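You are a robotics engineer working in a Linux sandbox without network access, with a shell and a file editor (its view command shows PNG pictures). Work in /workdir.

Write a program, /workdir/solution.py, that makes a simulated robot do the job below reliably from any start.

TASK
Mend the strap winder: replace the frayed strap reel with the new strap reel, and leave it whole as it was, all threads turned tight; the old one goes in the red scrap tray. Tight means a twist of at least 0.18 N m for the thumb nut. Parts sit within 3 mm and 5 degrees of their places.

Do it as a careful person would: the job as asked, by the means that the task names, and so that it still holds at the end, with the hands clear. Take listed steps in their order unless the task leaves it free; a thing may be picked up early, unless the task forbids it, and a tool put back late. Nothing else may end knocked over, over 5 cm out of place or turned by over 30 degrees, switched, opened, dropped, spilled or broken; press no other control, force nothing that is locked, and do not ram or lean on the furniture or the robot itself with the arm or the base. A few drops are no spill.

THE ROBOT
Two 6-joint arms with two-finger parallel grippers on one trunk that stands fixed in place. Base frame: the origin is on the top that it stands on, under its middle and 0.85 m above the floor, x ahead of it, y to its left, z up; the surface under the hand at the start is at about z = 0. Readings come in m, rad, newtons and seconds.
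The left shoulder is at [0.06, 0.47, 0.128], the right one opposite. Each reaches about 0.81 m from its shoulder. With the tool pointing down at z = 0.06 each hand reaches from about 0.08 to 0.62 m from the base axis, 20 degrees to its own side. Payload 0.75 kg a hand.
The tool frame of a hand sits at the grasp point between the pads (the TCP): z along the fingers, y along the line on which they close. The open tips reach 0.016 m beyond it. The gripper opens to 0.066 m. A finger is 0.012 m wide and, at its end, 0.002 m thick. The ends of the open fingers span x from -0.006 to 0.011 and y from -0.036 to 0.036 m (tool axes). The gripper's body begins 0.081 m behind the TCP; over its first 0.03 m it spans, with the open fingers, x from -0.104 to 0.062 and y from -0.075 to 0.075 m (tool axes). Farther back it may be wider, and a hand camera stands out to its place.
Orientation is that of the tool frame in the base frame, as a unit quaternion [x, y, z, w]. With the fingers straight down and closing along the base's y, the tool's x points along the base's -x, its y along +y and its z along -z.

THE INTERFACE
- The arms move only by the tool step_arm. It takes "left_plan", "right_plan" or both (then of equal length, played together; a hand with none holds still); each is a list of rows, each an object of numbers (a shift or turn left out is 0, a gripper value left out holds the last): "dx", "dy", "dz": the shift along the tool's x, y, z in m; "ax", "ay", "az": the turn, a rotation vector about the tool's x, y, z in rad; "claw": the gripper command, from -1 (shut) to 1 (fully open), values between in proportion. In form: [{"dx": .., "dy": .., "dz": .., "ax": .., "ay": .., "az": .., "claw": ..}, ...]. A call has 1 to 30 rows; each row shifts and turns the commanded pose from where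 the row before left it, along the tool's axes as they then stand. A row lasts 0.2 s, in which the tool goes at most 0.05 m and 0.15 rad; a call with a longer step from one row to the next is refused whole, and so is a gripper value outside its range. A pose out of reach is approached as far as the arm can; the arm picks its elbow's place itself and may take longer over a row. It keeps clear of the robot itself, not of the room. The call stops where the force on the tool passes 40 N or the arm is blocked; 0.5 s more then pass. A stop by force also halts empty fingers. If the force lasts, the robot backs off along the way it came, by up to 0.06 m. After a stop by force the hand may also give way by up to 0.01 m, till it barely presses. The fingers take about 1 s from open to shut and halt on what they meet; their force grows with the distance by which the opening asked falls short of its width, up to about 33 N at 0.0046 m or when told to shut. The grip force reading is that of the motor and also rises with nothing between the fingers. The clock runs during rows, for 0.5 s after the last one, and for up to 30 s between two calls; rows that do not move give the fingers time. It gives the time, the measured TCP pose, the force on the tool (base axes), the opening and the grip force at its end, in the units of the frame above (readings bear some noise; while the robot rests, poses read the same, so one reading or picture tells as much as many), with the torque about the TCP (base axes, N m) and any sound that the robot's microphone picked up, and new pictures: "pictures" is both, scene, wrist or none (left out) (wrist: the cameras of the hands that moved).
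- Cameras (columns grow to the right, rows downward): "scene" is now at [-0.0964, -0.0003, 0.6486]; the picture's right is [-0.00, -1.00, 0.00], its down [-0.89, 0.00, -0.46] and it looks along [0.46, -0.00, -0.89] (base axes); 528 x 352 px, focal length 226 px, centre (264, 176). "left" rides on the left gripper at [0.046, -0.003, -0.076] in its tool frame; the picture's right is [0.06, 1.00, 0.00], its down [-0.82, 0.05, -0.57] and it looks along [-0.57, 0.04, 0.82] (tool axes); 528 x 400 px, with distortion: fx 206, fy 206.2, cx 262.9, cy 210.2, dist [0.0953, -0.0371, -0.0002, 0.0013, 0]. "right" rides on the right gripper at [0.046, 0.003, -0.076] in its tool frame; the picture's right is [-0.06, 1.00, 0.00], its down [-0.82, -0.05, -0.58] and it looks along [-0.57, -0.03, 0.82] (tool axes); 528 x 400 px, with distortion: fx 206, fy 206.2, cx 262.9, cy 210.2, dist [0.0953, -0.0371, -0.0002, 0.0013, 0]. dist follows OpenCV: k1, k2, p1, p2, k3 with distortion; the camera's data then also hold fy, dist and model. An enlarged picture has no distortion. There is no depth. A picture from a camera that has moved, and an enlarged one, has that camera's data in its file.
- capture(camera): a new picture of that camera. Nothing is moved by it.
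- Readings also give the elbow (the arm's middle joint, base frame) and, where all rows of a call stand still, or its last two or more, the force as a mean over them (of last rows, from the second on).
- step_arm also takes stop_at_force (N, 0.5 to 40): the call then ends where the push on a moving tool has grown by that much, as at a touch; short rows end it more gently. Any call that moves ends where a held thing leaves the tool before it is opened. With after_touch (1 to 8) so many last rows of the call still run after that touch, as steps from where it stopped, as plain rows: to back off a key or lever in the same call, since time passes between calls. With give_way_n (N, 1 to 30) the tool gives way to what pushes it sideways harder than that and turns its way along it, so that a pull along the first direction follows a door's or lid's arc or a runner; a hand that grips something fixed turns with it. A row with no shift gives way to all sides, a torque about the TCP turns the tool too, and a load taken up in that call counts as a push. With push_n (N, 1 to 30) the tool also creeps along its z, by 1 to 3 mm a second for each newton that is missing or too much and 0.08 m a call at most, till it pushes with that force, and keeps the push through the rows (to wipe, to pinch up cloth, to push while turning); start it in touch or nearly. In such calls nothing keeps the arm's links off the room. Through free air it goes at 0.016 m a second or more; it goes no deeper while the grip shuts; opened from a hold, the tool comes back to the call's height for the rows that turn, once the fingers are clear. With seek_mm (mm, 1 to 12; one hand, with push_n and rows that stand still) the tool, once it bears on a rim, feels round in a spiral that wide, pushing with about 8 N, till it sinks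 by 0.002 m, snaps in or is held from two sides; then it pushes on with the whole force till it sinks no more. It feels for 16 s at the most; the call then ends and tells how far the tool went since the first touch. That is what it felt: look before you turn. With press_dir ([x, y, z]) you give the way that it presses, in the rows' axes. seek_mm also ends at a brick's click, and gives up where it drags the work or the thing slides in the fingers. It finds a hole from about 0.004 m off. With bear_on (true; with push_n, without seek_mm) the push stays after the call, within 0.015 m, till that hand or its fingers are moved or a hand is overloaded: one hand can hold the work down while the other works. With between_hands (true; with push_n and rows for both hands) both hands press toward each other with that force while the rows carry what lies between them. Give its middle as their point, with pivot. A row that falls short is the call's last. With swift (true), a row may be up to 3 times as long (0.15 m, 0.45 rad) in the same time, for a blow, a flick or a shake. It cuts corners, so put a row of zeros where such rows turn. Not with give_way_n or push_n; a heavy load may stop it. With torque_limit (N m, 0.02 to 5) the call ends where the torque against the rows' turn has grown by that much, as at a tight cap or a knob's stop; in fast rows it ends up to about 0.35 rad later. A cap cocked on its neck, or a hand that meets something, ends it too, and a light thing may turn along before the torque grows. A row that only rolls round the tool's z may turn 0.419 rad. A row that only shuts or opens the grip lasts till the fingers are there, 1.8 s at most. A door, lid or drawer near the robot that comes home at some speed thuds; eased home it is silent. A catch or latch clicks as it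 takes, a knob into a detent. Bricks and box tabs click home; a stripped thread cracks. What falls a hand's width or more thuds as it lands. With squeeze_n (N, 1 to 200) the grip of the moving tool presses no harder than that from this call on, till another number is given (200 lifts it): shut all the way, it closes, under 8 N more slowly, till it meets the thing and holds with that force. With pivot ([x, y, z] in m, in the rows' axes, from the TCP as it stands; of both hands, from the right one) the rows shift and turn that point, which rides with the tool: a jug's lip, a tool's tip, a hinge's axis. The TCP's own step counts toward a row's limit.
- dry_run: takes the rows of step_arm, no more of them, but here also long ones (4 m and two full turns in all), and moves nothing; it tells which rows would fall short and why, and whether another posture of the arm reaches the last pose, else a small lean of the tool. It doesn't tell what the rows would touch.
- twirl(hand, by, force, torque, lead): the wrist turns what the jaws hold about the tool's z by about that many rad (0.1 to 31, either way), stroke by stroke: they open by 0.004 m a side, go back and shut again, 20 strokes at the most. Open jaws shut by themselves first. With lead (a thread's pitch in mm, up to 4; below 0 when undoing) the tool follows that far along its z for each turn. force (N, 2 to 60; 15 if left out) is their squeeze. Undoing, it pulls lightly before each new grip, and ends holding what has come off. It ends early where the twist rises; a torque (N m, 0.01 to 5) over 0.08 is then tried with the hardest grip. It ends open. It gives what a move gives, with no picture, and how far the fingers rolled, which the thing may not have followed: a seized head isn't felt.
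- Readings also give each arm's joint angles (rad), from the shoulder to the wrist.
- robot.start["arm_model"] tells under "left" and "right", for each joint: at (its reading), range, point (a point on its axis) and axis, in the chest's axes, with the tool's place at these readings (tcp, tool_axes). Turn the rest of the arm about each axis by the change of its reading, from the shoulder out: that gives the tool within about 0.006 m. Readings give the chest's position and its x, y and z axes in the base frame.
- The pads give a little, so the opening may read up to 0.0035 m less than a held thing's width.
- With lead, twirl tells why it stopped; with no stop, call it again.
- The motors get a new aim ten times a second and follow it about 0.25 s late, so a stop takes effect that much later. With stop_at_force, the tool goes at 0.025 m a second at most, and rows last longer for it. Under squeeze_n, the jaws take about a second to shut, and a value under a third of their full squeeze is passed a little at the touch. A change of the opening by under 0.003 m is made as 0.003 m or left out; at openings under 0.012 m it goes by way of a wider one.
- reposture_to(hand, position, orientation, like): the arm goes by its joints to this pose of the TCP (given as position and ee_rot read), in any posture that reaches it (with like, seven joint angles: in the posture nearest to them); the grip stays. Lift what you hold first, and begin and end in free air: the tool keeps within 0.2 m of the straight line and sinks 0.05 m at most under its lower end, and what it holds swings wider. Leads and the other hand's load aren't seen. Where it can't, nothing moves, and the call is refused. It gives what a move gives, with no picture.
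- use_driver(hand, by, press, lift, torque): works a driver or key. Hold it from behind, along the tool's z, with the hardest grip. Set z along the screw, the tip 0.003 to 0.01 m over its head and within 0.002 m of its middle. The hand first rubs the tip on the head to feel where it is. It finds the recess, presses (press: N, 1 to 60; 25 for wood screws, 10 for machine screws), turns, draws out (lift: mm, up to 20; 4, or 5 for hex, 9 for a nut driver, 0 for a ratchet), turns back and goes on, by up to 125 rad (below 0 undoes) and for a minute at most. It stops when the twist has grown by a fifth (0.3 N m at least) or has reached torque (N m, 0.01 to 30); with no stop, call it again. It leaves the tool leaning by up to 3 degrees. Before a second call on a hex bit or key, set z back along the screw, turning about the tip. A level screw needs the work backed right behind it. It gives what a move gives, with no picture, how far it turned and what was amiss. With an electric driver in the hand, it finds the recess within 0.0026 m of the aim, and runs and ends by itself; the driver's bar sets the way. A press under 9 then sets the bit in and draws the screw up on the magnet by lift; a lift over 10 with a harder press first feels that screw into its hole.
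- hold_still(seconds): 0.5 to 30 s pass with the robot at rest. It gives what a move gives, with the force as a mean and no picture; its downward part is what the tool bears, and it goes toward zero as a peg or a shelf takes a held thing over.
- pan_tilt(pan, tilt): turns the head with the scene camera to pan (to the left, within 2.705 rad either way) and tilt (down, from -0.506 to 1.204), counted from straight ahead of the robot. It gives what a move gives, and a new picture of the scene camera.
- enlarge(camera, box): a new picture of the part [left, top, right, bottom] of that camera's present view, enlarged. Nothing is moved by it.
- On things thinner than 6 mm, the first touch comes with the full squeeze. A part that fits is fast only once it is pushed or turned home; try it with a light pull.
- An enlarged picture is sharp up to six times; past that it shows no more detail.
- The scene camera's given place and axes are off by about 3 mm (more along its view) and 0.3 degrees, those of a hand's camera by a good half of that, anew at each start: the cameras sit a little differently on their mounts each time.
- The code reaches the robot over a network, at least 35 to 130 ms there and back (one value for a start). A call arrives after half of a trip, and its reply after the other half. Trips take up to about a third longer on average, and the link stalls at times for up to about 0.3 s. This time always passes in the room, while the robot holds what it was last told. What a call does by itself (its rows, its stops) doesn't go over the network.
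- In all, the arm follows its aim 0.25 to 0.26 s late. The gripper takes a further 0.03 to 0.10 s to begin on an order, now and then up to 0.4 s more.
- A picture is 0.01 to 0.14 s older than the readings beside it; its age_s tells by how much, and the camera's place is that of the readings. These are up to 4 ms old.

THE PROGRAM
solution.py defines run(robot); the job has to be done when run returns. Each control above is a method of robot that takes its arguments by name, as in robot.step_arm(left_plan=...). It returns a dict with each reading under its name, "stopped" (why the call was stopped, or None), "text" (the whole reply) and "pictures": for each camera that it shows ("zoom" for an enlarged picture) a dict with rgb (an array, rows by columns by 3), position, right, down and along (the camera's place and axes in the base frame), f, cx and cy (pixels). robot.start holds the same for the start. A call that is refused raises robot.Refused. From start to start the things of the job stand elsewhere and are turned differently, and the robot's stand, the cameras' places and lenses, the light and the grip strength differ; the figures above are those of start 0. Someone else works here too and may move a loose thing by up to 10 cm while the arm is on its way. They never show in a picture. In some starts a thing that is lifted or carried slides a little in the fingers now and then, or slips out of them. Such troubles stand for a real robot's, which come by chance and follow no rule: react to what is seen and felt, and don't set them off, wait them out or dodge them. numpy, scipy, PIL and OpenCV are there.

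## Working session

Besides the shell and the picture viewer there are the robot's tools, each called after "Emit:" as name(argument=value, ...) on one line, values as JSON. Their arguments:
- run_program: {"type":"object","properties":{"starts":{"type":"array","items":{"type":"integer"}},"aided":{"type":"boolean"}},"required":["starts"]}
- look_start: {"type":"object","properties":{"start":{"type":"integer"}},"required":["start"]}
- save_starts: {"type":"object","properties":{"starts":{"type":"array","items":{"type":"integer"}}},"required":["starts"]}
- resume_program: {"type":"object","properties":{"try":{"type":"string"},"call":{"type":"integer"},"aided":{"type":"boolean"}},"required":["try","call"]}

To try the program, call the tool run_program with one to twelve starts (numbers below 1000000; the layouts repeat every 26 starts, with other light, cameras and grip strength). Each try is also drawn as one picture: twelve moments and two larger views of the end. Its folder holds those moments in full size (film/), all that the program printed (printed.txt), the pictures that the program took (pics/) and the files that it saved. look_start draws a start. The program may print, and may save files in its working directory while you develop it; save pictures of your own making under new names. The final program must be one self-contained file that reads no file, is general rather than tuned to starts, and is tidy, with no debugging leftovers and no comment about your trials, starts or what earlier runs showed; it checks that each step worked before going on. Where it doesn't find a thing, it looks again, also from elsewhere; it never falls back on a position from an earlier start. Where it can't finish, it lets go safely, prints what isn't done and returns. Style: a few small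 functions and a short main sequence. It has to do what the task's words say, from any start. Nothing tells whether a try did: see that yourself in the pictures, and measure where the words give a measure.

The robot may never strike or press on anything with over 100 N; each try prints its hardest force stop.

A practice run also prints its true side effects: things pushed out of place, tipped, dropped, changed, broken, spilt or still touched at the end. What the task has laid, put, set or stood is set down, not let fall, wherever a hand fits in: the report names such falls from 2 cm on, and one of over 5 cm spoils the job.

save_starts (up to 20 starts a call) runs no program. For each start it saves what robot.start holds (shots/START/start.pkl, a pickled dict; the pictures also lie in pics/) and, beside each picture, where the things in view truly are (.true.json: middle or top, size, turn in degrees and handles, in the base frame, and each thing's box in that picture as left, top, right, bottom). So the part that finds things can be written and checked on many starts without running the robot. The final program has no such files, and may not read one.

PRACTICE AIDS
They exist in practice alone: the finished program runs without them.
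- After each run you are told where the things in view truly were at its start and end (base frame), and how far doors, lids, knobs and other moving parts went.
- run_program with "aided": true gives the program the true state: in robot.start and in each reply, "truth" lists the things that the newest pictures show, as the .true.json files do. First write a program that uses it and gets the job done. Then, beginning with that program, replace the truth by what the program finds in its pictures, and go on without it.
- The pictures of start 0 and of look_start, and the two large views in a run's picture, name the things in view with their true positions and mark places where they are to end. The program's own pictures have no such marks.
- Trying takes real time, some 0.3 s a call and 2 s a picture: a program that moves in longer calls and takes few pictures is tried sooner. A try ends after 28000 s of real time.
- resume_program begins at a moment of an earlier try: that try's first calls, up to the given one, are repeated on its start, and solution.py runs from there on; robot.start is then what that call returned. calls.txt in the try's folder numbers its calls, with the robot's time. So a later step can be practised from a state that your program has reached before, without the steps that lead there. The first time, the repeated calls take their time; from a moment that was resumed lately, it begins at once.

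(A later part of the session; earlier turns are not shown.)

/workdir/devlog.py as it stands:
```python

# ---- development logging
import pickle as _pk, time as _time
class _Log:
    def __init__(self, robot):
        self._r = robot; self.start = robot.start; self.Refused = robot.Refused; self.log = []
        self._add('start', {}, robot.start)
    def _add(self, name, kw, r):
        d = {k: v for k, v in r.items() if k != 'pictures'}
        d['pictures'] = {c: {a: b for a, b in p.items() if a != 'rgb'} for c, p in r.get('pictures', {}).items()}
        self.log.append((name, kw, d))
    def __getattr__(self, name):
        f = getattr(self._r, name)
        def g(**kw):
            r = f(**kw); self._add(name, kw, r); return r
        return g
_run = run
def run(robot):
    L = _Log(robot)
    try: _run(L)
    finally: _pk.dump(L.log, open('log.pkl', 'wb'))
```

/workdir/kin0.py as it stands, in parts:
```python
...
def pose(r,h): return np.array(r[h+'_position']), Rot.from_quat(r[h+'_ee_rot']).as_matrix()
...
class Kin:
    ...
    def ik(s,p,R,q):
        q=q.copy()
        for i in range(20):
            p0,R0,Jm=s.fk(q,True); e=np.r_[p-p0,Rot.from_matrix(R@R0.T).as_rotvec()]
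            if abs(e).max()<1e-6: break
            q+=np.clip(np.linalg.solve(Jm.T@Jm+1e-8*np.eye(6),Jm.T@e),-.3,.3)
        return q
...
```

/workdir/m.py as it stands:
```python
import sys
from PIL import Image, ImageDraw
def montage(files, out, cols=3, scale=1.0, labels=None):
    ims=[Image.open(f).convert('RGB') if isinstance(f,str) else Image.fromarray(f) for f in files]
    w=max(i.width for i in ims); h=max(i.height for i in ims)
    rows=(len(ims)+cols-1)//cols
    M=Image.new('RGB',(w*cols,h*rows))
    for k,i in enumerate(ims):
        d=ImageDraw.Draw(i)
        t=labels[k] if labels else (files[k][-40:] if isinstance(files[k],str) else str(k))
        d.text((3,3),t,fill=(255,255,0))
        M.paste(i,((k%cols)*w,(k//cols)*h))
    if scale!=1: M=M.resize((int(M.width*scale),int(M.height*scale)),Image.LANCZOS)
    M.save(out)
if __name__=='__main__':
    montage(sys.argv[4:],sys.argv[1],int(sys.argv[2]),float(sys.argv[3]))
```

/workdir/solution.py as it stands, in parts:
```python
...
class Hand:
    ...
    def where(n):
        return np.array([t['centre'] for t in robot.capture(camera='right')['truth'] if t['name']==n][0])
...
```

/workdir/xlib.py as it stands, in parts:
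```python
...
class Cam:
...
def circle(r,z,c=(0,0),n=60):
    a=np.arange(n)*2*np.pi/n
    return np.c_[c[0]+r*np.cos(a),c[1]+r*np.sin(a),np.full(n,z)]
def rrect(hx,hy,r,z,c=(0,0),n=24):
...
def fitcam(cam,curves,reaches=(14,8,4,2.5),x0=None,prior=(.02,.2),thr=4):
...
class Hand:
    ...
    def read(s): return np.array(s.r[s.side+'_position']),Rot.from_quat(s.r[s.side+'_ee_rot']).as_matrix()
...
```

```bash
cd /workdir; mkdir -p src; cat > src/0head.py <<'E'
"""Mends the strap winder: takes off nut and cover, swaps the reel, and closes it tight again.

Things are found by matching their known outlines in the pictures. The same match against the
winder tells how far each hand truly is from where its motors read it.
"""
import cv2
import numpy as np
from scipy.ndimage import gaussian_filter, map_coordinates
from scipy.optimize import least_squares
from scipy.spatial.transform import Rotation

UP = np.array([0.0, 0.0, 1.0])
DOWN = np.diag([-1.0, 1.0, -1.0])      # tool axes with the fingers straight down


class Trouble(Exception):
    """A step that could not be done."""


def turn(vector):
    return Rotation.from_rotvec(vector).as_matrix()


def rotvec(matrix):
    return Rotation.from_matrix(matrix).as_rotvec()


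def yawed(angle):
    return turn(UP * angle)


def at_height(point, z):
    return np.array([point[0], point[1], z])


def flat_distance(a, b):
    return float(np.hypot(a[0] - b[0], a[1] - b[1]))


E
cat > src/2arm.py <<'E'
# ---------------------------------------------------------------- moving

JOINTS = [0, 1, 3, 4, 5, 6]            # the readings also list a joint that never moves
SLACK = np.array([0.0055, 0.015, 0.004, 0.002, 0.002, 0.005])   # rad by which friction holds each joint back
ROW_KEYS = ('dx', 'dy', 'dz', 'ax', 'ay', 'az')


class Chain:
    """The joints of one arm."""

    def __init__(self, start, side):
        model, chest = start['arm_model'][side], np.array(start['chest position'])
        self.rest, self.limits, self.axes = (np.array(model[key])[JOINTS] for key in ('at', 'range', 'axis'))
        self.points = np.array(model['point'])[JOINTS] + chest
        self.tcp = np.array(model['tcp']) + chest
        self.tool = Rotation.from_matrix(np.transpose(model['tool_axes'])).as_matrix()

    def forward(self, angles):
        """Tool position, tool axes and Jacobian."""
        rot, shift, axes, points = np.eye(3), np.zeros(3), [], []
        for axis, point, step in zip(self.axes, self.points, turn(self.axes * (angles - self.rest)[:, None])):
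            axes.append(rot @ axis)
            points.append(rot @ point + shift)
            shift = shift + rot @ (point - step @ point)
            rot = rot @ step
        tcp = rot @ self.tcp + shift
        return tcp, rot @ self.tool, np.vstack([np.cross(axes, tcp - np.array(points)).T, np.transpose(axes)])

    def solve(self, position, axes, angles):
        """Joint angles near the given ones for a tool pose, and by how much they miss it."""
        angles = angles.copy()
        for _ in range(30):
            tcp, rot, jacobian = self.forward(angles)
            error = np.r_[position - tcp, rotvec(axes @ rot.T)]
            if np.abs(error).max() < 1e-5:
                break
            step = np.linalg.solve(jacobian.T @ jacobian + 1e-6 * np.eye(6), jacobian.T @ error)
            angles += step / max(1.0, np.abs(step).max() / 0.4)
            angles[2] = max(angles[2], 0.25)       # keep the elbow bent
        return angles, np.abs(error).max()


class Hand:
    """One arm. Poses are true ones: the readings plus the error last seen by the hand's camera."""

    def __init__(self, robot, side):
        self.robot, self.side = robot, side
        self.chain = Chain(robot.start, side)
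        self.offset, self.skew = np.zeros(3), np.eye(3)
        self.mount = np.zeros(3)
        self.take(robot.start)
        self.aim = self.angles.copy()

    def take(self, reply):
        self.reply = reply
        self.read_position = np.array(reply[self.side + '_position'])
        self.read_axes = Rotation.from_quat(reply[self.side + '_ee_rot']).as_matrix()
        coarse = np.array(reply[self.side + '_joint angles'])[JOINTS]
        fine, miss = self.chain.solve(self.read_position, self.read_axes, coarse)
        self.angles = fine if miss < 1e-3 else coarse
        self.gap = reply[self.side + '_finger_gap']

    @property
    def position(self):
        return self.read_position + self.offset

    @property
    def axes(self):
        return self.skew @ self.read_axes

    def step(self, rows, **options):
        self.take(self.robot.step_arm(**{self.side + '_plan': rows}, **options))

    def move(self, position, axes, pace=0.025, touching=False):
        """Goes along a straight line, with each joint's aim led ahead by what its friction takes."""
        shift = position - self.position
        twist = rotvec(axes @ self.axes.T)
        count = int(np.clip(max(np.linalg.norm(shift) / pace, np.linalg.norm(twist) / 0.1), 1, 28) + 0.99)
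        before, stuck, angles, lead, aims = self.angles, self.angles.copy(), self.angles, self.aim - self.angles, [self.aim]
        for share in np.arange(1, count + 1) / count:
            angles, _ = self.chain.solve(self.read_position + shift * share,
                                         self.skew.T @ turn(twist * share) @ self.axes, angles)
            moving = np.abs(angles - stuck) > SLACK / 8
            lead = np.where(moving, SLACK * np.sign(angles - stuck), np.clip(lead, -SLACK, SLACK))
            last = np.where(moving, angles - stuck, 0 if share * count < 1.5 else last)
            stuck = np.where(moving, angles, stuck)
            aims.append(angles + lead)
        poses = [self.chain.forward(aim)[:2] for aim in aims]
        rows = [dict(zip(ROW_KEYS, np.r_[r0.T @ (p1 - p0), rotvec(r0.T @ r1)].tolist()))
                for (p0, r0), (p1, r1) in zip(poses, poses[1:])]
        self.step(rows + [{}])
        self.aim = aims[-1]
        if not touching or self.reply['stopped']:
            sliding = np.abs(self.angles - before) > SLACK / 2 + 0.002
            self.aim = self.angles + np.where(sliding, lead, np.clip(self.aim - self.angles, -SLACK, SLACK))


E
cat > e7.py <<'E'
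def run(robot):
    np.set_printoptions(precision=1,suppress=True,linewidth=200)
    T={t['name']:t for t in robot.start['truth']}
    nut=np.array(T['thumb nut']['centre']); rng=np.random.default_rng(1)
    H=Hand(robot,'right'); L=Hand(robot,'left')
    L.move(np.array([.25,.33,.25]),DOWN)
    out=[]
    for base in [at_height(nut,.11),np.array([.25,-.2,.08])]:
        H.move(at_height(base,.14),DOWN)
        for k in range(6):
            b=base+np.r_[rng.normal(size=2)*.004,0]
            for name,t in [('lat',b+UP*.03),('again',b+UP*.03),('again2',b+UP*.03),('down',b+UP*.01),('down2',b),('again3',b),('up',b+UP*.03)]:
                H.move(t,DOWN,pace=.01); out.append((name,np.r_[(H.position-t)*1000,np.degrees(rotvec(H.axes@DOWN.T))]))
        for n in dict(out): 
            a=np.array([e for m,e in out if m==n]); print(n,'rms',np.sqrt((a**2).mean(0)),'mean',a.mean(0)[:3])
        out=[]
E
cat src/0head.py src/2arm.py e7.py devlog.py > solution.py
```

```text
(no output)
```

Emit:
run_program(starts=[3,7], aided=true)

```text
start 3: the program ran to its end; ended at 100 s after 87 calls; force stops 0; side effects: none; picture: runs/011_start3/film.png
truly, at the start (base frame, m): new strap reel middle [0.333, -0.198, 0.027], turned -43.0 degrees; winder cover middle [0.363, -0.03, 0.056], turned -90.0 degrees; thumb nut middle [0.363, -0.011, 0.076], turned -90.0 degrees; red scrap tray top [0.395, 0.17, 0.013], turned -90.0 degrees; stain spray trigger middle [0.503, 0.153, 0.183], turned to -0.0 degrees (shut 0.0, open 18.0); winder case middle [0.363, -0.03, 0.045], turned -90.0 degrees; winder board middle [0.333, -0.03, 0.012], turned -90.0 degrees; scrap tray middle [0.395, 0.17, 0.02], turned -90.0 degrees; stain spray middle [0.535, 0.158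, 0.118], turned -170.0 degrees; rechargeable battery middle [0.498, -0.16, 0.025], turned -90.0 degrees; rechargeable battery middle [0.51, -0.13, 0.025], turned -90.0 degrees; rechargeable battery middle [0.498, -0.22, 0.025], turned -90.0 degrees; rechargeable battery middle [0.51, -0.19, 0.025], turned -90.0 degrees; sprayer pump handle middle [0.63, 0.02, 0.241], slid to 0.0 (shut 0.0, open 0.09); soap flaker crank middle [0.293, -0.43, 0.098], turned to 0.0 degrees (shut 0.0, open 360.0); sprayer trigger button middle [0.63, -0.038, 0.21], slid to -0.0 (shut 0.0, open 0.004)
truly, at the end (base frame, m): new strap reel middle [0.333, -0.198, 0.027], turned -43.0 degrees; winder cover middle [0.363, -0.03, 0.056], turned -90.0 degrees; thumb nut middle [0.363, -0.011, 0.076], turned -90.0 degrees; red scrap tray top [0.395, 0.17, 0.013], turned -90.0 degrees; winder board middle [0.333, -0.03, 0.012], turned -90.0 degrees; winder case middle [0.363, -0.03, 0.045], turned -90.0 degrees; soap flaker crank middle [0.293, -0.43, 0.098], turned to 0.0 degrees (shut 0.0, open 360.0); rechargeable battery middle [0.498, -0.22, 0.025], turned -90.0 degrees; rechargeable battery middle [0.498, -0.16, 0.025], turned -90.0 degrees; rechargeable battery middle [0.51, -0.19, 0.025], turned -90.0 degrees; flake drawer middle [0.371, -0.43, 0.027], slid to 0.0 (shut 0.0, open 0.08); rechargeable battery middle [0.51, -0.13, 0.025], turned -90.0 degrees; strap winder leaflet middle [0.474, 0.478, 0.133], turned -90.0 degrees; stain spray trigger middle [0.503, 0.153, 0.183], turned to -0.0 degrees (shut 0.0, open 18.0); scrap tray middle [0.395, 0.17, 0.02], turned -90.0 degrees; scrubbing brush middle [0.27, 0.57, 0.019], turned -70.0 degrees
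truly, parts that move: stain spray trigger turns from 0 (shut) to 18 (open) degrees: -0 at the start, -0 to -0 on the way, -0 at the end; sprayer pump handle slides from 0 (shut) to 90 (open) mm: 0 at the start, 0 to 0 on the way, 0 at the end; soap flaker crank turns from 0 (shut) to 360 (open) degrees: 0 at the start, 0 to 0 on the way, 0 at the end; sprayer trigger button slides from 0 (shut) to 4 (open) mm: -0 at the start, -0 to -0 on the way, -0 at the end; flake drawer slides from 0 (shut) to 80 (open) mm: 0 at the start, 0 to 0 on the way, 0 at the end
lat rms [0.5 1.  1.3 0.3 0.4 0.2] mean [0.1 0.5 1. ]
again rms [0.9 1.  1.2 0.2 0.2 0.2] mean [ 0.5 -0.4 -0.7]
again2 rms [0.8 0.8 1.6 0.3 0.4 0.1] mean [-0.5  0.4 -0.5]
down rms [0.8 0.9 3.6 0.4 0.2 0.1] mean [0.4 0.7 3.3]
down2 rms [0.7 0.5 3.3 0.4 0.3 0.1] mean [0.3 0.3 1.5]
again3 rms [0.8 1.1 2.  0.2 0.2 0.2] mean [-0.3 -0.7 -0.6]
up rms [1.  0.8 3.4 0.6 0.3 0.2] mean [-0.4 -0.2 -2.5]
lat rms [0.5 0.9 3.7 0.5 0.4 0.3] mean [ 0.3 -0.7 -3.7]
again rms [0.6 0.9 4.3 0.7 0.5 0.3] mean [0.1 0.7 4.2]
again2 rms [0.7 0.7 3.6 0.6 0.4 0.3] mean [-0.  -0.3 -3.4]
down rms [1.2 1.9 1.9 0.3 0.3 0.1] mean [1.  1.6 1.5]
down2 rms [0.7 0.5 0.7 0.2 0.1 0.3] mean [ 0.1  0.1 -0.2]
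again3 rms [0.8 0.6 0.9 0.3 0.1 0.2] mean [-0.5 -0.5 -0.8]
up rms [1.3 1.7 2.4 0.3 0.1 0.3] mean [-1.2 -1.4  2.2]

start 7: the program ran to its end; ended at 105 s after 87 calls; force stops 0; side effects: none; picture: runs/011_start7/film.png
truly, at the start (base frame, m): new strap reel middle [0.4, -0.281, 0.027], turned -158.0 degrees; winder cover middle [0.363, -0.13, 0.056], turned -90.0 degrees; thumb nut middle [0.363, -0.111, 0.076], turned -90.0 degrees; red scrap tray top [0.395, 0.07, 0.013], turned -90.0 degrees; stain spray trigger middle [0.503, 0.053, 0.183], turned to -0.0 degrees (shut 0.0, open 18.0); scrap tray middle [0.395, 0.07, 0.02], turned -90.0 degrees; winder case middle [0.363, -0.13, 0.045], turned -90.0 degrees; winder board middle [0.333, -0.13, 0.012], turned -90.0 degrees; rechargeable battery middle [0.498, -0.26, 0.025], turned -90.0 degrees; stain spray middle [0.535, 0.058, 0.118], turned -170.0 degrees; rechargeable battery middle [0.498, -0.32, 0.025], turned -90.0 degrees; rechargeable battery middle [0.51, -0.23, 0.025], turned -90.0 degrees; rechargeable battery middle [0.51, -0.29, 0.025], turned -90.0 degrees; grater drum middle [0.38, -0.53, 0.135], turned to 0.0 degrees (shut 0.0, open 360.0); sprayer trigger button middle [0.63, -0.138, 0.21], slid to -0.0 (shut 0.0, open 0.004); soap flaker crank middle [0.293, -0.53, 0.098], turned to 0.0 degrees (shut 0.0, open 360.0)
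truly, at the end (base frame, m): new strap reel middle [0.4, -0.281, 0.027], turned -158.0 degrees; winder cover middle [0.363, -0.13, 0.056], turned -90.0 degrees; thumb nut middle [0.363, -0.111, 0.076], turned -90.0 degrees; red scrap tray top [0.395, 0.07, 0.013], turned -90.0 degrees; winder board middle [0.333, -0.13, 0.012], turned -90.0 degrees; winder case middle [0.363, -0.13, 0.045], turned -90.0 degrees; rechargeable battery middle [0.498, -0.26, 0.025], turned -90.0 degrees; rechargeable battery middle [0.51, -0.23, 0.025], turned -90.0 degrees; scrubbing brush middle [0.27, 0.47, 0.019], turned -70.0 degrees; rechargeable battery middle [0.51, -0.29, 0.025], turned -90.0 degrees; rechargeable battery middle [0.498, -0.32, 0.025], turned -90.0 degrees; strap winder leaflet middle [0.474, 0.378, 0.133], turned -90.0 degrees; scrap tray middle [0.395, 0.07, 0.02], turned -90.0 degrees; soap flaker crank middle [0.293, -0.53, 0.098], turned to 0.0 degrees (shut 0.0, open 360.0); stain spray trigger middle [0.503, 0.053, 0.183], turned to -0.0 degrees (shut 0.0, open 18.0); flake drawer middle [0.371, -0.53, 0.027], slid to 0.0 (shut 0.0, open 0.08)
truly, parts that move: stain spray trigger turns from 0 (shut) to 18 (open) degrees: -0 at the start, -0 to -0 on the way, -0 at the end; grater drum turns from 0 (shut) to 360 (open) degrees: 0 at the start, 0 to 0 on the way, 0 at the end; sprayer trigger button slides from 0 (shut) to 4 (open) mm: -0 at the start, -0 to -0 on the way, -0 at the end; soap flaker crank turns from 0 (shut) to 360 (open) degrees: 0 at the start, 0 to 0 on the way, 0 at the end; sprayer pump handle slides from 0 (shut) to 90 (open) mm: 0 at the start, 0 to 0 on the way, 0 at the end; flake drawer slides from 0 (shut) to 80 (open) mm: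 0 at the start, 0 to 0 on the way, 0 at the end
lat rms [1.6 1.1 3.  0.4 0.4 0.2] mean [ 1.1  1.  -0.6]
again rms [1.6 1.  4.2 0.5 0.5 0.2] mean [0.8 0.1 2.6]
again2 rms [0.7 1.3 2.5 0.3 0.3 0.3] mean [ 0.1 -0.6 -2.3]
down rms [1.5 1.2 1.2 0.1 0.2 0.3] mean [-0.2  1.1 -0. ]
down2 rms [0.8 0.8 0.8 0.1 0.2 0.2] mean [0.3 0.4 0.1]
again3 rms [0.9 0.9 1.7 0.3 0.3 0.2] mean [-0.6 -0.7 -0.1]
up rms [1.  2.1 1.7 0.3 0.3 0.2] mean [-0.8 -1.9 -0.1]
lat rms [1.2 1.6 4.2 0.6 0.3 0.3] mean [ 0.2  1.  -3.1]
again rms [0.8 0.8 4.3 0.6 0.5 0.3] mean [ 0.5 -0.2  2.7]
again2 rms [0.4 0.7 3.4 0.5 0.4 0.2] mean [-0.  -0.1 -1.8]
down rms [1.4 1.8 2.6 0.3 0.2 0.3] mean [1.  1.2 1.1]
down2 rms [1.2 0.8 0.8 0.2 0.2 0.2] mean [-0.   0.6 -0.2]
again3 rms [1.2 0.9 2.7 0.7 0.5 0.2] mean [-0.8 -0.1  1.1]
up rms [2.  2.4 1.4 0.4 0.4 0.3] mean [-1.5 -2.2 -0.5]
```

```bash
cd /workdir; cat > t10.py <<'E'
from kin0 import *
import sys
for d in sys.argv[1:]:
    L=pickle.load(open(d+'/log.pkl','rb'))
    st=L[0][2]; K=Kin(st,'right'); p,R=pose(st,'right'); QC=[];QM=[];PM=[]
    for n,kw,r in L[1:]:
        if n!='step_arm' or 'right_plan' not in kw: continue
        if 'reach' in r['text']: print('reach')
        for row in kw['right_plan']:
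            p=p+R@np.array([row.get(k,0) for k in('dx','dy','dz')]); R=R@Rot.from_rotvec([row.get(k,0) for k in('ax','ay','az')]).as_matrix()
        qm=K.ik(*pose(r,'right'),np.array(r['right_joint angles'])[J]); QM.append(qm); QC.append(K.ik(p,R,qm)); PM.append(pose(r,'right')[0])
    QC=np.array(QC);QM=np.array(QM);E=(QC-QM)[1:];D=np.diff(QM,axis=0)
    for sl in (slice(0,42),slice(43,None)):
        print(d,'q',QM[sl].mean(0)[:3])
        for j in range(5):
            e=E[sl,j];dd=D[sl,j]; o=''
            for lo,hi in [(-9,-.012),(-.012,-.002),(.002,.012),(.012,9)]:
                k=(dd>lo)&(dd<hi); o+=f' | {k.sum():2d} {e[k].mean()*1e3:6.1f} +-{e[k].std()*1e3:4.1f}' if k.any() else ' |'+' '*17
            print(j,o)
E
python3 t10.py runs/011_start3 runs/011_start7
```

```text
runs/011_start3 q [0.9867 0.7784 0.6969]
0  |                  |  6   -5.6 +- 1.0 | 10    3.0 +- 0.9 |                 
1  | 10  -30.7 +- 5.4 |  6  -26.5 +- 7.3 | 12   -4.0 +- 7.8 |  9   -5.5 +- 7.4
2  | 15   10.7 +-13.1 |  5   17.8 +-11.8 |  1   19.5 +- 0.0 | 19   17.4 +-10.2
3  |  1    1.6 +- 0.0 | 16   -0.3 +- 2.3 | 14    1.6 +- 1.9 |  1    0.1 +- 0.0
4  | 17   -9.2 +- 7.4 |  3   -5.3 +- 2.2 |  5   -7.4 +- 9.5 | 15  -11.4 +- 7.4
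runs/011_start3 q [ 0.959  -0.0001  2.0149]
0  |  2   -5.9 +- 1.3 | 13   -7.1 +- 2.0 | 14    2.2 +- 2.2 |                 
1  | 12   -9.3 +- 2.8 |                  |  5    8.8 +- 1.4 | 22    9.1 +- 2.0
2  |  8   -7.7 +- 2.1 |  4   -7.1 +- 2.0 |  2    4.4 +- 0.6 | 13    8.3 +- 2.1
3  |                  | 15   -0.4 +- 1.9 | 18    2.2 +- 1.9 |                 
4  | 13   -2.5 +- 3.3 |  7   -0.7 +- 3.2 | 12    0.9 +- 2.4 |  6    0.4 +- 2.1
runs/011_start7 q [0.8692 0.4158 1.3235]
0  |  1   -4.7 +- 0.0 |  9   -6.1 +- 1.3 |  8    4.2 +- 1.9 |  1    4.1 +- 0.0
1  | 13  -22.3 +- 4.2 |  3  -19.6 +- 3.0 | 13    2.0 +- 3.8 |  7    2.2 +- 3.6
2  | 10   -5.4 +- 8.6 |  2    3.6 +-10.7 |  9   11.7 +- 6.7 | 17   10.0 +- 6.7
3  |                  | 12    5.7 +- 1.1 | 15    6.8 +- 1.7 |                 
4  | 18   -4.4 +- 5.3 |  6   -4.9 +- 2.6 |  6   -2.5 +- 2.7 |  8   -2.4 +- 7.6
runs/011_start7 q [0.9595 0.0003 2.0142]
0  |  1   -5.3 +- 0.0 | 11   -5.6 +- 2.7 | 10    4.1 +- 2.4 |  1    3.8 +- 0.0
1  | 15  -11.0 +- 3.5 |  1   -9.4 +- 0.0 |  4    5.0 +- 3.0 | 22    7.7 +- 1.9
2  |  8  -10.5 +- 4.1 |  3  -10.7 +- 1.1 |  1    4.8 +- 0.0 | 14    7.8 +- 2.9
3  |  3    9.3 +- 1.2 | 14    6.6 +- 2.9 | 14    8.9 +- 2.4 |  1    6.7 +- 0.0
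4  | 14   -1.0 +- 4.3 |  9    3.3 +- 3.1 |  8    4.5 +- 2.5 |  8    2.2 +- 2.9
```

```bash
cd /workdir; python3 - <<'E'
import json,glob,pickle,numpy as np
seen={}
for f in glob.glob('shots/*/pics/*.true.json'):
    s=int(f.split('/')[1])
    if s in (0,1,7,8,15,17,19,24): continue
    for t in json.load(open(f))['things']:
        if 'size' in t and t['name'] not in seen: seen[t['name']]=t
for n,t in seen.items(): print(n,t.get('centre'),t['size'],t['yaw'])
L=pickle.load(open('runs/005_start3/log.pkl','rb'))
print(sorted(r['right_joint angles'][3] for n,k,r in L if n=='step_arm')[:12])
E
cat > src/1vision.py <<'E'
# ---------------------------------------------------------------- seeing

GREY = np.array([1.0, 1.0, 1.0]) / 3
RED = np.array([0.6, -0.6, 0.0])


class Outline:
    """Edge points with their tangents. Sign: +1 brighter outside, -1 darker outside, 0 either."""

    def __init__(self, points, tangents, signs, tint=GREY):
        self.points, self.tangents, self.signs, self.tint = points, tangents, signs, tint

    def __add__(self, other):
        return Outline(np.vstack([self.points, other.points]), np.vstack([self.tangents, other.tangents]),
                       np.r_[self.signs, other.signs], self.tint)

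    def raised(self, height):
        return Outline(self.points + UP * height, self.tangents, self.signs, self.tint)


def ring(radius, z, sign, count):
    angles = (np.arange(count) + 0.5) * 2 * np.pi / count
    out = np.c_[np.cos(angles), np.sin(angles), np.zeros(count)]
    return Outline(out * radius + UP * z, np.cross(UP, out), np.full(count, sign))


def line(start, end, sign, count, tint=GREY):
    """The outside lies to the right of the way from start to end, as the camera sees it."""
    way = np.subtract(end, start)
    return Outline(np.linspace(start, end, count), np.tile(way / np.linalg.norm(way), (count, 1)),
                   np.full(count, sign), tint)


def frame(half_x, half_y, corner, middle_y, z, sign, count, tint=GREY):
    """The straight sides of a rectangle with rounded corners."""
    x, y, x_in, y_in = half_x, half_y, half_x - corner, half_y - corner
    ends = [((x, -y_in), (x, y_in)), ((x_in, y), (-x_in, y)), ((-x, y_in), (-x, -y_in)), ((-x_in, -y), (x_in, -y))]
    sides = [line((a[0], a[1] + middle_y, z), (b[0], b[1] + middle_y, z), sign, count, tint) for a, b in ends]
    return sum(sides[1:], sides[0])


class View:
    """A picture and the camera that took it."""

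    def __init__(self, picture):
        self.rgb = picture['rgb'].astype(np.float32)
        self.position = np.array(picture['position'], float)
        self.axes = Rotation.from_matrix(np.c_[picture['right'], picture['down'], picture['along']]).as_matrix()
        self.focal = np.array([picture['f'], picture.get('fy', picture['f'])])
        self.centre = np.array([picture['cx'], picture['cy']]) - 0.5
        self.dist = np.array(picture.get('dist', np.zeros(5)), float)
        self.clear = np.zeros(self.rgb.shape[:2], np.uint8)
        self.clear[3:-3, 3:-3] = 1
        self.smooth = gaussian_filter(self.rgb, (0.7, 0.7, 0))

    def project(self, points):
        local = (points - self.position) @ self.axes
        depth = np.maximum(local[..., 2], 1e-3)
        x, y = local[..., 0] / depth, local[..., 1] / depth
        r2 = np.minimum(x * x + y * y, 2.6)
        k1, k2, p1, p2 = self.dist[:4]
        gain = 1 + k1 * r2 + k2 * r2 * r2
        return np.stack([x * gain + 2 * p1 * x * y + p2 * (r2 + 2 * x * x),
                         y * gain + p1 * (r2 + 2 * y * y) + 2 * p2 * x * y], -1) * self.focal + self.centre

    def pixels_per_metre(self, point):
        return self.focal[0] / max((point - self.position) @ self.axes[:, 2], 0.05)

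    def hide(self, corners):
        """Leaves out what lies behind this polygon."""
        polygon = [np.clip(self.project(corners), -5000, 5000).astype(np.int32)]
        cv2.fillPoly(self.clear, polygon, 0)
        cv2.polylines(self.clear, polygon, True, 0, int(self.focal[0] / 30))

    def sample(self, image, pixels):
        column = np.clip(pixels[..., 0] + 0.5, 0, image.shape[1] - 1).astype(int)
        row = np.clip(pixels[..., 1] + 0.5, 0, image.shape[0] - 1).astype(int)
        return image[row, column]

    def colour(self, points):
        pixels = self.project(points)
        seen = self.sample(self.clear, pixels) > 0
        return np.median(self.sample(self.smooth, pixels)[seen if seen.any() else slice(None)], axis=0)

    def trace(self, outline, position, axes):
        """Pixels of an outline and their outward normals; position may hold many candidates."""
        points = position[..., None, :] + outline.points @ axes.T
        pixels = self.project(points)
        along = self.project(points + 1e-3 * outline.tangents @ axes.T) - pixels
        along /= np.linalg.norm(along, axis=-1, keepdims=True) + 1e-9
        return pixels, along[..., ::-1] * [-1, 1]

    def edge_field(self, blur, tint):
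        """For each pixel the direction of its edge, signed and unsigned, near length 1 where it is distinct."""
        down, right = np.gradient(gaussian_filter(np.log(self.rgb + 20), (blur, blur, 0)) * blur, axis=(0, 1))
        signed = np.stack([right @ tint, down @ tint], -1)
        unsigned = np.stack([(right ** 2 - down ** 2).mean(2), (2 * right * down).mean(2)], -1)
        size = np.linalg.norm(signed, axis=-1, keepdims=True) + 1e-9
        power = (right ** 2 + down ** 2).mean(2, keepdims=True) + 1e-12
        field = np.dstack([signed / size * np.tanh(size / 0.08), unsigned / power * np.tanh(np.sqrt(power) / 0.05)])
        return field * self.clear[..., None]

    def edges(self, outline, pixels, normals, reach):
        """Offset along each normal to the likeliest edge, and that edge's contrast."""
        steps = np.arange(-reach - 1, reach + 1.01, 0.5)
        spots = pixels[:, None] + steps[:, None] * normals[:, None]
        profile = np.stack([map_coordinates(self.smooth[..., c], [spots[..., 1], spots[..., 0]], order=1, mode='nearest')
                            for c in range(3)], -1)
        slope = profile[:, 2:] - profile[:, :-2]
        signs = outline.signs[:, None]
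        slope = np.where(signs == 0, np.sqrt((slope ** 2).mean(2)), signs * (slope @ outline.tint))
        low, mid, high, steps = slope[:, :-2], slope[:, 1:-1], slope[:, 2:], steps[2:-2]
        contrast = np.where((mid >= low) & (mid > high), mid, 0) / (profile[:, 2:-2].mean(2) + 20)
        best = np.argmax(np.sqrt(np.maximum(contrast, 0)) * np.exp(-(steps / reach) ** 2 / 2), axis=1)
        low, mid, high, contrast = (a[np.arange(len(best)), best] for a in (low, mid, high, contrast))
        return steps[best] + 0.25 * (low - high) / np.minimum(low - 2 * mid + high, -1e-6), contrast


class Match:
    """A fitted pose; quality is the share of the visible outline that lies on edges."""

    def __init__(self, position, axes, quality, seen):
        self.position, self.axes, self.quality, self.seen = position, axes, quality, seen

    @property
    def merit(self):
        return self.quality * min(1.0, self.seen / 0.6)


def refine(view, outline, position, axes, shift, tilt, yaw, reach):
    """Fits a pose to the edges within reach (m); shift, tilt and yaw are how far it may well be off."""
    spread = np.r_[shift, tilt, tilt, yaw] + 1e-7
    pose = lambda x: (position + x[:3] * spread[:3], axes @ turn(x[3:] * spread[3:]))
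    scale = view.pixels_per_metre(position)
    slop = max(1.0, 0.0007 * scale)
    x = np.zeros(6)
    for pixel_reach in np.geomspace(max(reach * scale, 3 * slop), 2 * slop, 5):
        pixels, normals = view.trace(outline, *pose(x))
        offset, contrast = view.edges(outline, pixels, normals, pixel_reach)
        seen = view.sample(view.clear, pixels) > 0
        weight = seen * np.clip(contrast / 0.04, 0, 1)
        found = pixels + offset[:, None] * normals

        def errors(x):
            place, rot = pose(x)
            return ((view.project(place + outline.points @ rot.T) - found) * normals).sum(1)

        bound = pixel_reach / 4
        x = least_squares(lambda x: np.r_[errors(x) * weight, 0.5 * x], x, loss='cauchy', f_scale=bound, max_nfev=15).x
    fits = seen & (contrast > 0.02) & (np.abs(errors(x)) < slop)
    return Match(*pose(x), fits.sum() / max(seen.sum(), 1), seen.mean())


def candidates(view, outline, positions, turns, step, count):
    """The best few distinct poses out of a grid of positions, step apart, and a list of turns."""
    field = view.edge_field(max(1.0, 0.5 * step * view.pixels_per_metre(positions.mean(0))), outline.tint)
    thin = slice(None, None, 1 + len(outline.signs) // 70)
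    outline = Outline(outline.points[thin], outline.tangents[thin], outline.signs[thin])
    scores = np.zeros((len(turns), len(positions)))
    for k, axes in enumerate(turns):
        for first in range(0, len(positions), 4000):
            pixels, normals = view.trace(outline, positions[first:first + 4000], axes)
            edge, nx, ny = view.sample(field, pixels), normals[..., 0], normals[..., 1]
            scores[k, first:first + 4000] = np.where(
                outline.signs == 0, edge[..., 2] * (nx * nx - ny * ny) + edge[..., 3] * 2 * nx * ny,
                outline.signs * (edge[..., 0] * nx + edge[..., 1] * ny)).mean(1)
    best = []
    for _ in range(count):
        k, i = np.unravel_index(scores.argmax(), scores.shape)
        best.append((positions[i], turns[k]))
        scores[:, np.linalg.norm(positions - positions[i], axis=1) < 2.5 * step] = -1
    return best


def grid(centre, spans, step):
    ticks = [np.arange(-int(span / step), int(span / step) + 1) * step for span in spans]
    return centre + np.stack(np.meshgrid(*ticks), -1).reshape(-1, 3)


E
cat > vt.py <<'E'
import sys,json,glob,pickle,time,os
from PIL import Image
from m import montage
for f in sorted(glob.glob('src/[0-9]*.py')): exec(open(f).read())
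np.set_printoptions(precision=4,suppress=True,linewidth=170)
def loadpic(fn):
    d=json.load(open(fn[:-4]+'.json')); d['rgb']=np.array(Image.open(fn).convert('RGB')); return d
def draw(view,items,s=1,gamma=1):
    im=255*(view.rgb/255)**gamma; im[view.clear==0]=im[view.clear==0]*.7+[0,0,60]
    im=cv2.resize(im.astype(np.uint8),None,fx=s,fy=s,interpolation=cv2.INTER_CUBIC)
    for o,p,R in items:
        for u in (view.project(p+o.points@R.T)+0.5)*s-0.5:
            if np.all(np.abs(u)<1e4): cv2.circle(im,(int(round(u[0]*16)),int(round(u[1]*16))),12,(255,0,255),-1,cv2.LINE_AA,4)
    return im
def truth(s): return {t['name']:t for c in ['scene','left','right'] for t in json.load(open(f'shots/{s}/pics/000_{c}.true.json'))['things']}
E
cat > t11.py <<'E'
from t9 import *
h=np.zeros(6); ims=[]
fs=[]; 
for s,h in [(5,np.r_[0,0,0,np.radians([2.5,-3.4,2.8])]),(14,np.r_[0,0,0,np.radians([1.4,-2.6,1.7])]),(21,np.r_[0,0,0,np.radians([-.7,1.7,.9])])]:
    c=Cam(loadpic(f'shots/{s}/pics/000_left.png'))
    cur=[(rrect(.056,.075,.008,.055,(.363,-.03)),-1),(circle(.0165,.085,(.363,-.011)),1)]
    x,(p,R),obs,res=fitcam(c,cur,reaches=np.array((24,16,12,8,4,2.5)),thr=8)
    ims.append(draw(c,[cur[0][0],rrect(.0625,.07,.012,.031,(.395,.17))],p,R,s=2)[:520,200:])
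montage(ims[:2],'v/a.png',2,.9)
E
python3 t11.py
```

```text
new strap reel [0.333, -0.198, 0.027] [0.09, 0.09, 0.036] -43.0
winder cover [0.363, -0.03, 0.056] [0.15, 0.112, 0.022] -90.0
thumb nut [0.363, -0.011, 0.076] [0.034, 0.034, 0.018] -90.0
red scrap tray None [0.134, 0.119] -90.0
winder case [0.363, -0.03, 0.045] [0.15, 0.112, 0.071] -90.0
winder board [0.333, -0.03, 0.012] [0.58, 0.265, 0.023] -90.0
scrap tray [0.395, 0.17, 0.02] [0.14, 0.125, 0.022] -90.0
stain spray [0.535, 0.158, 0.118] [0.108, 0.055, 0.236] -170.0
rechargeable battery [0.498, -0.16, 0.025] [0.014, 0.014, 0.05] -90.0
pressure sprayer [0.63, 0.013, 0.105] [0.22, 0.123, 0.21] 90.0
[0.243, 0.257, 0.264, 0.281, 0.284, 0.307, 0.311, 0.328, 0.332, 0.342, 0.346, 0.365]
```

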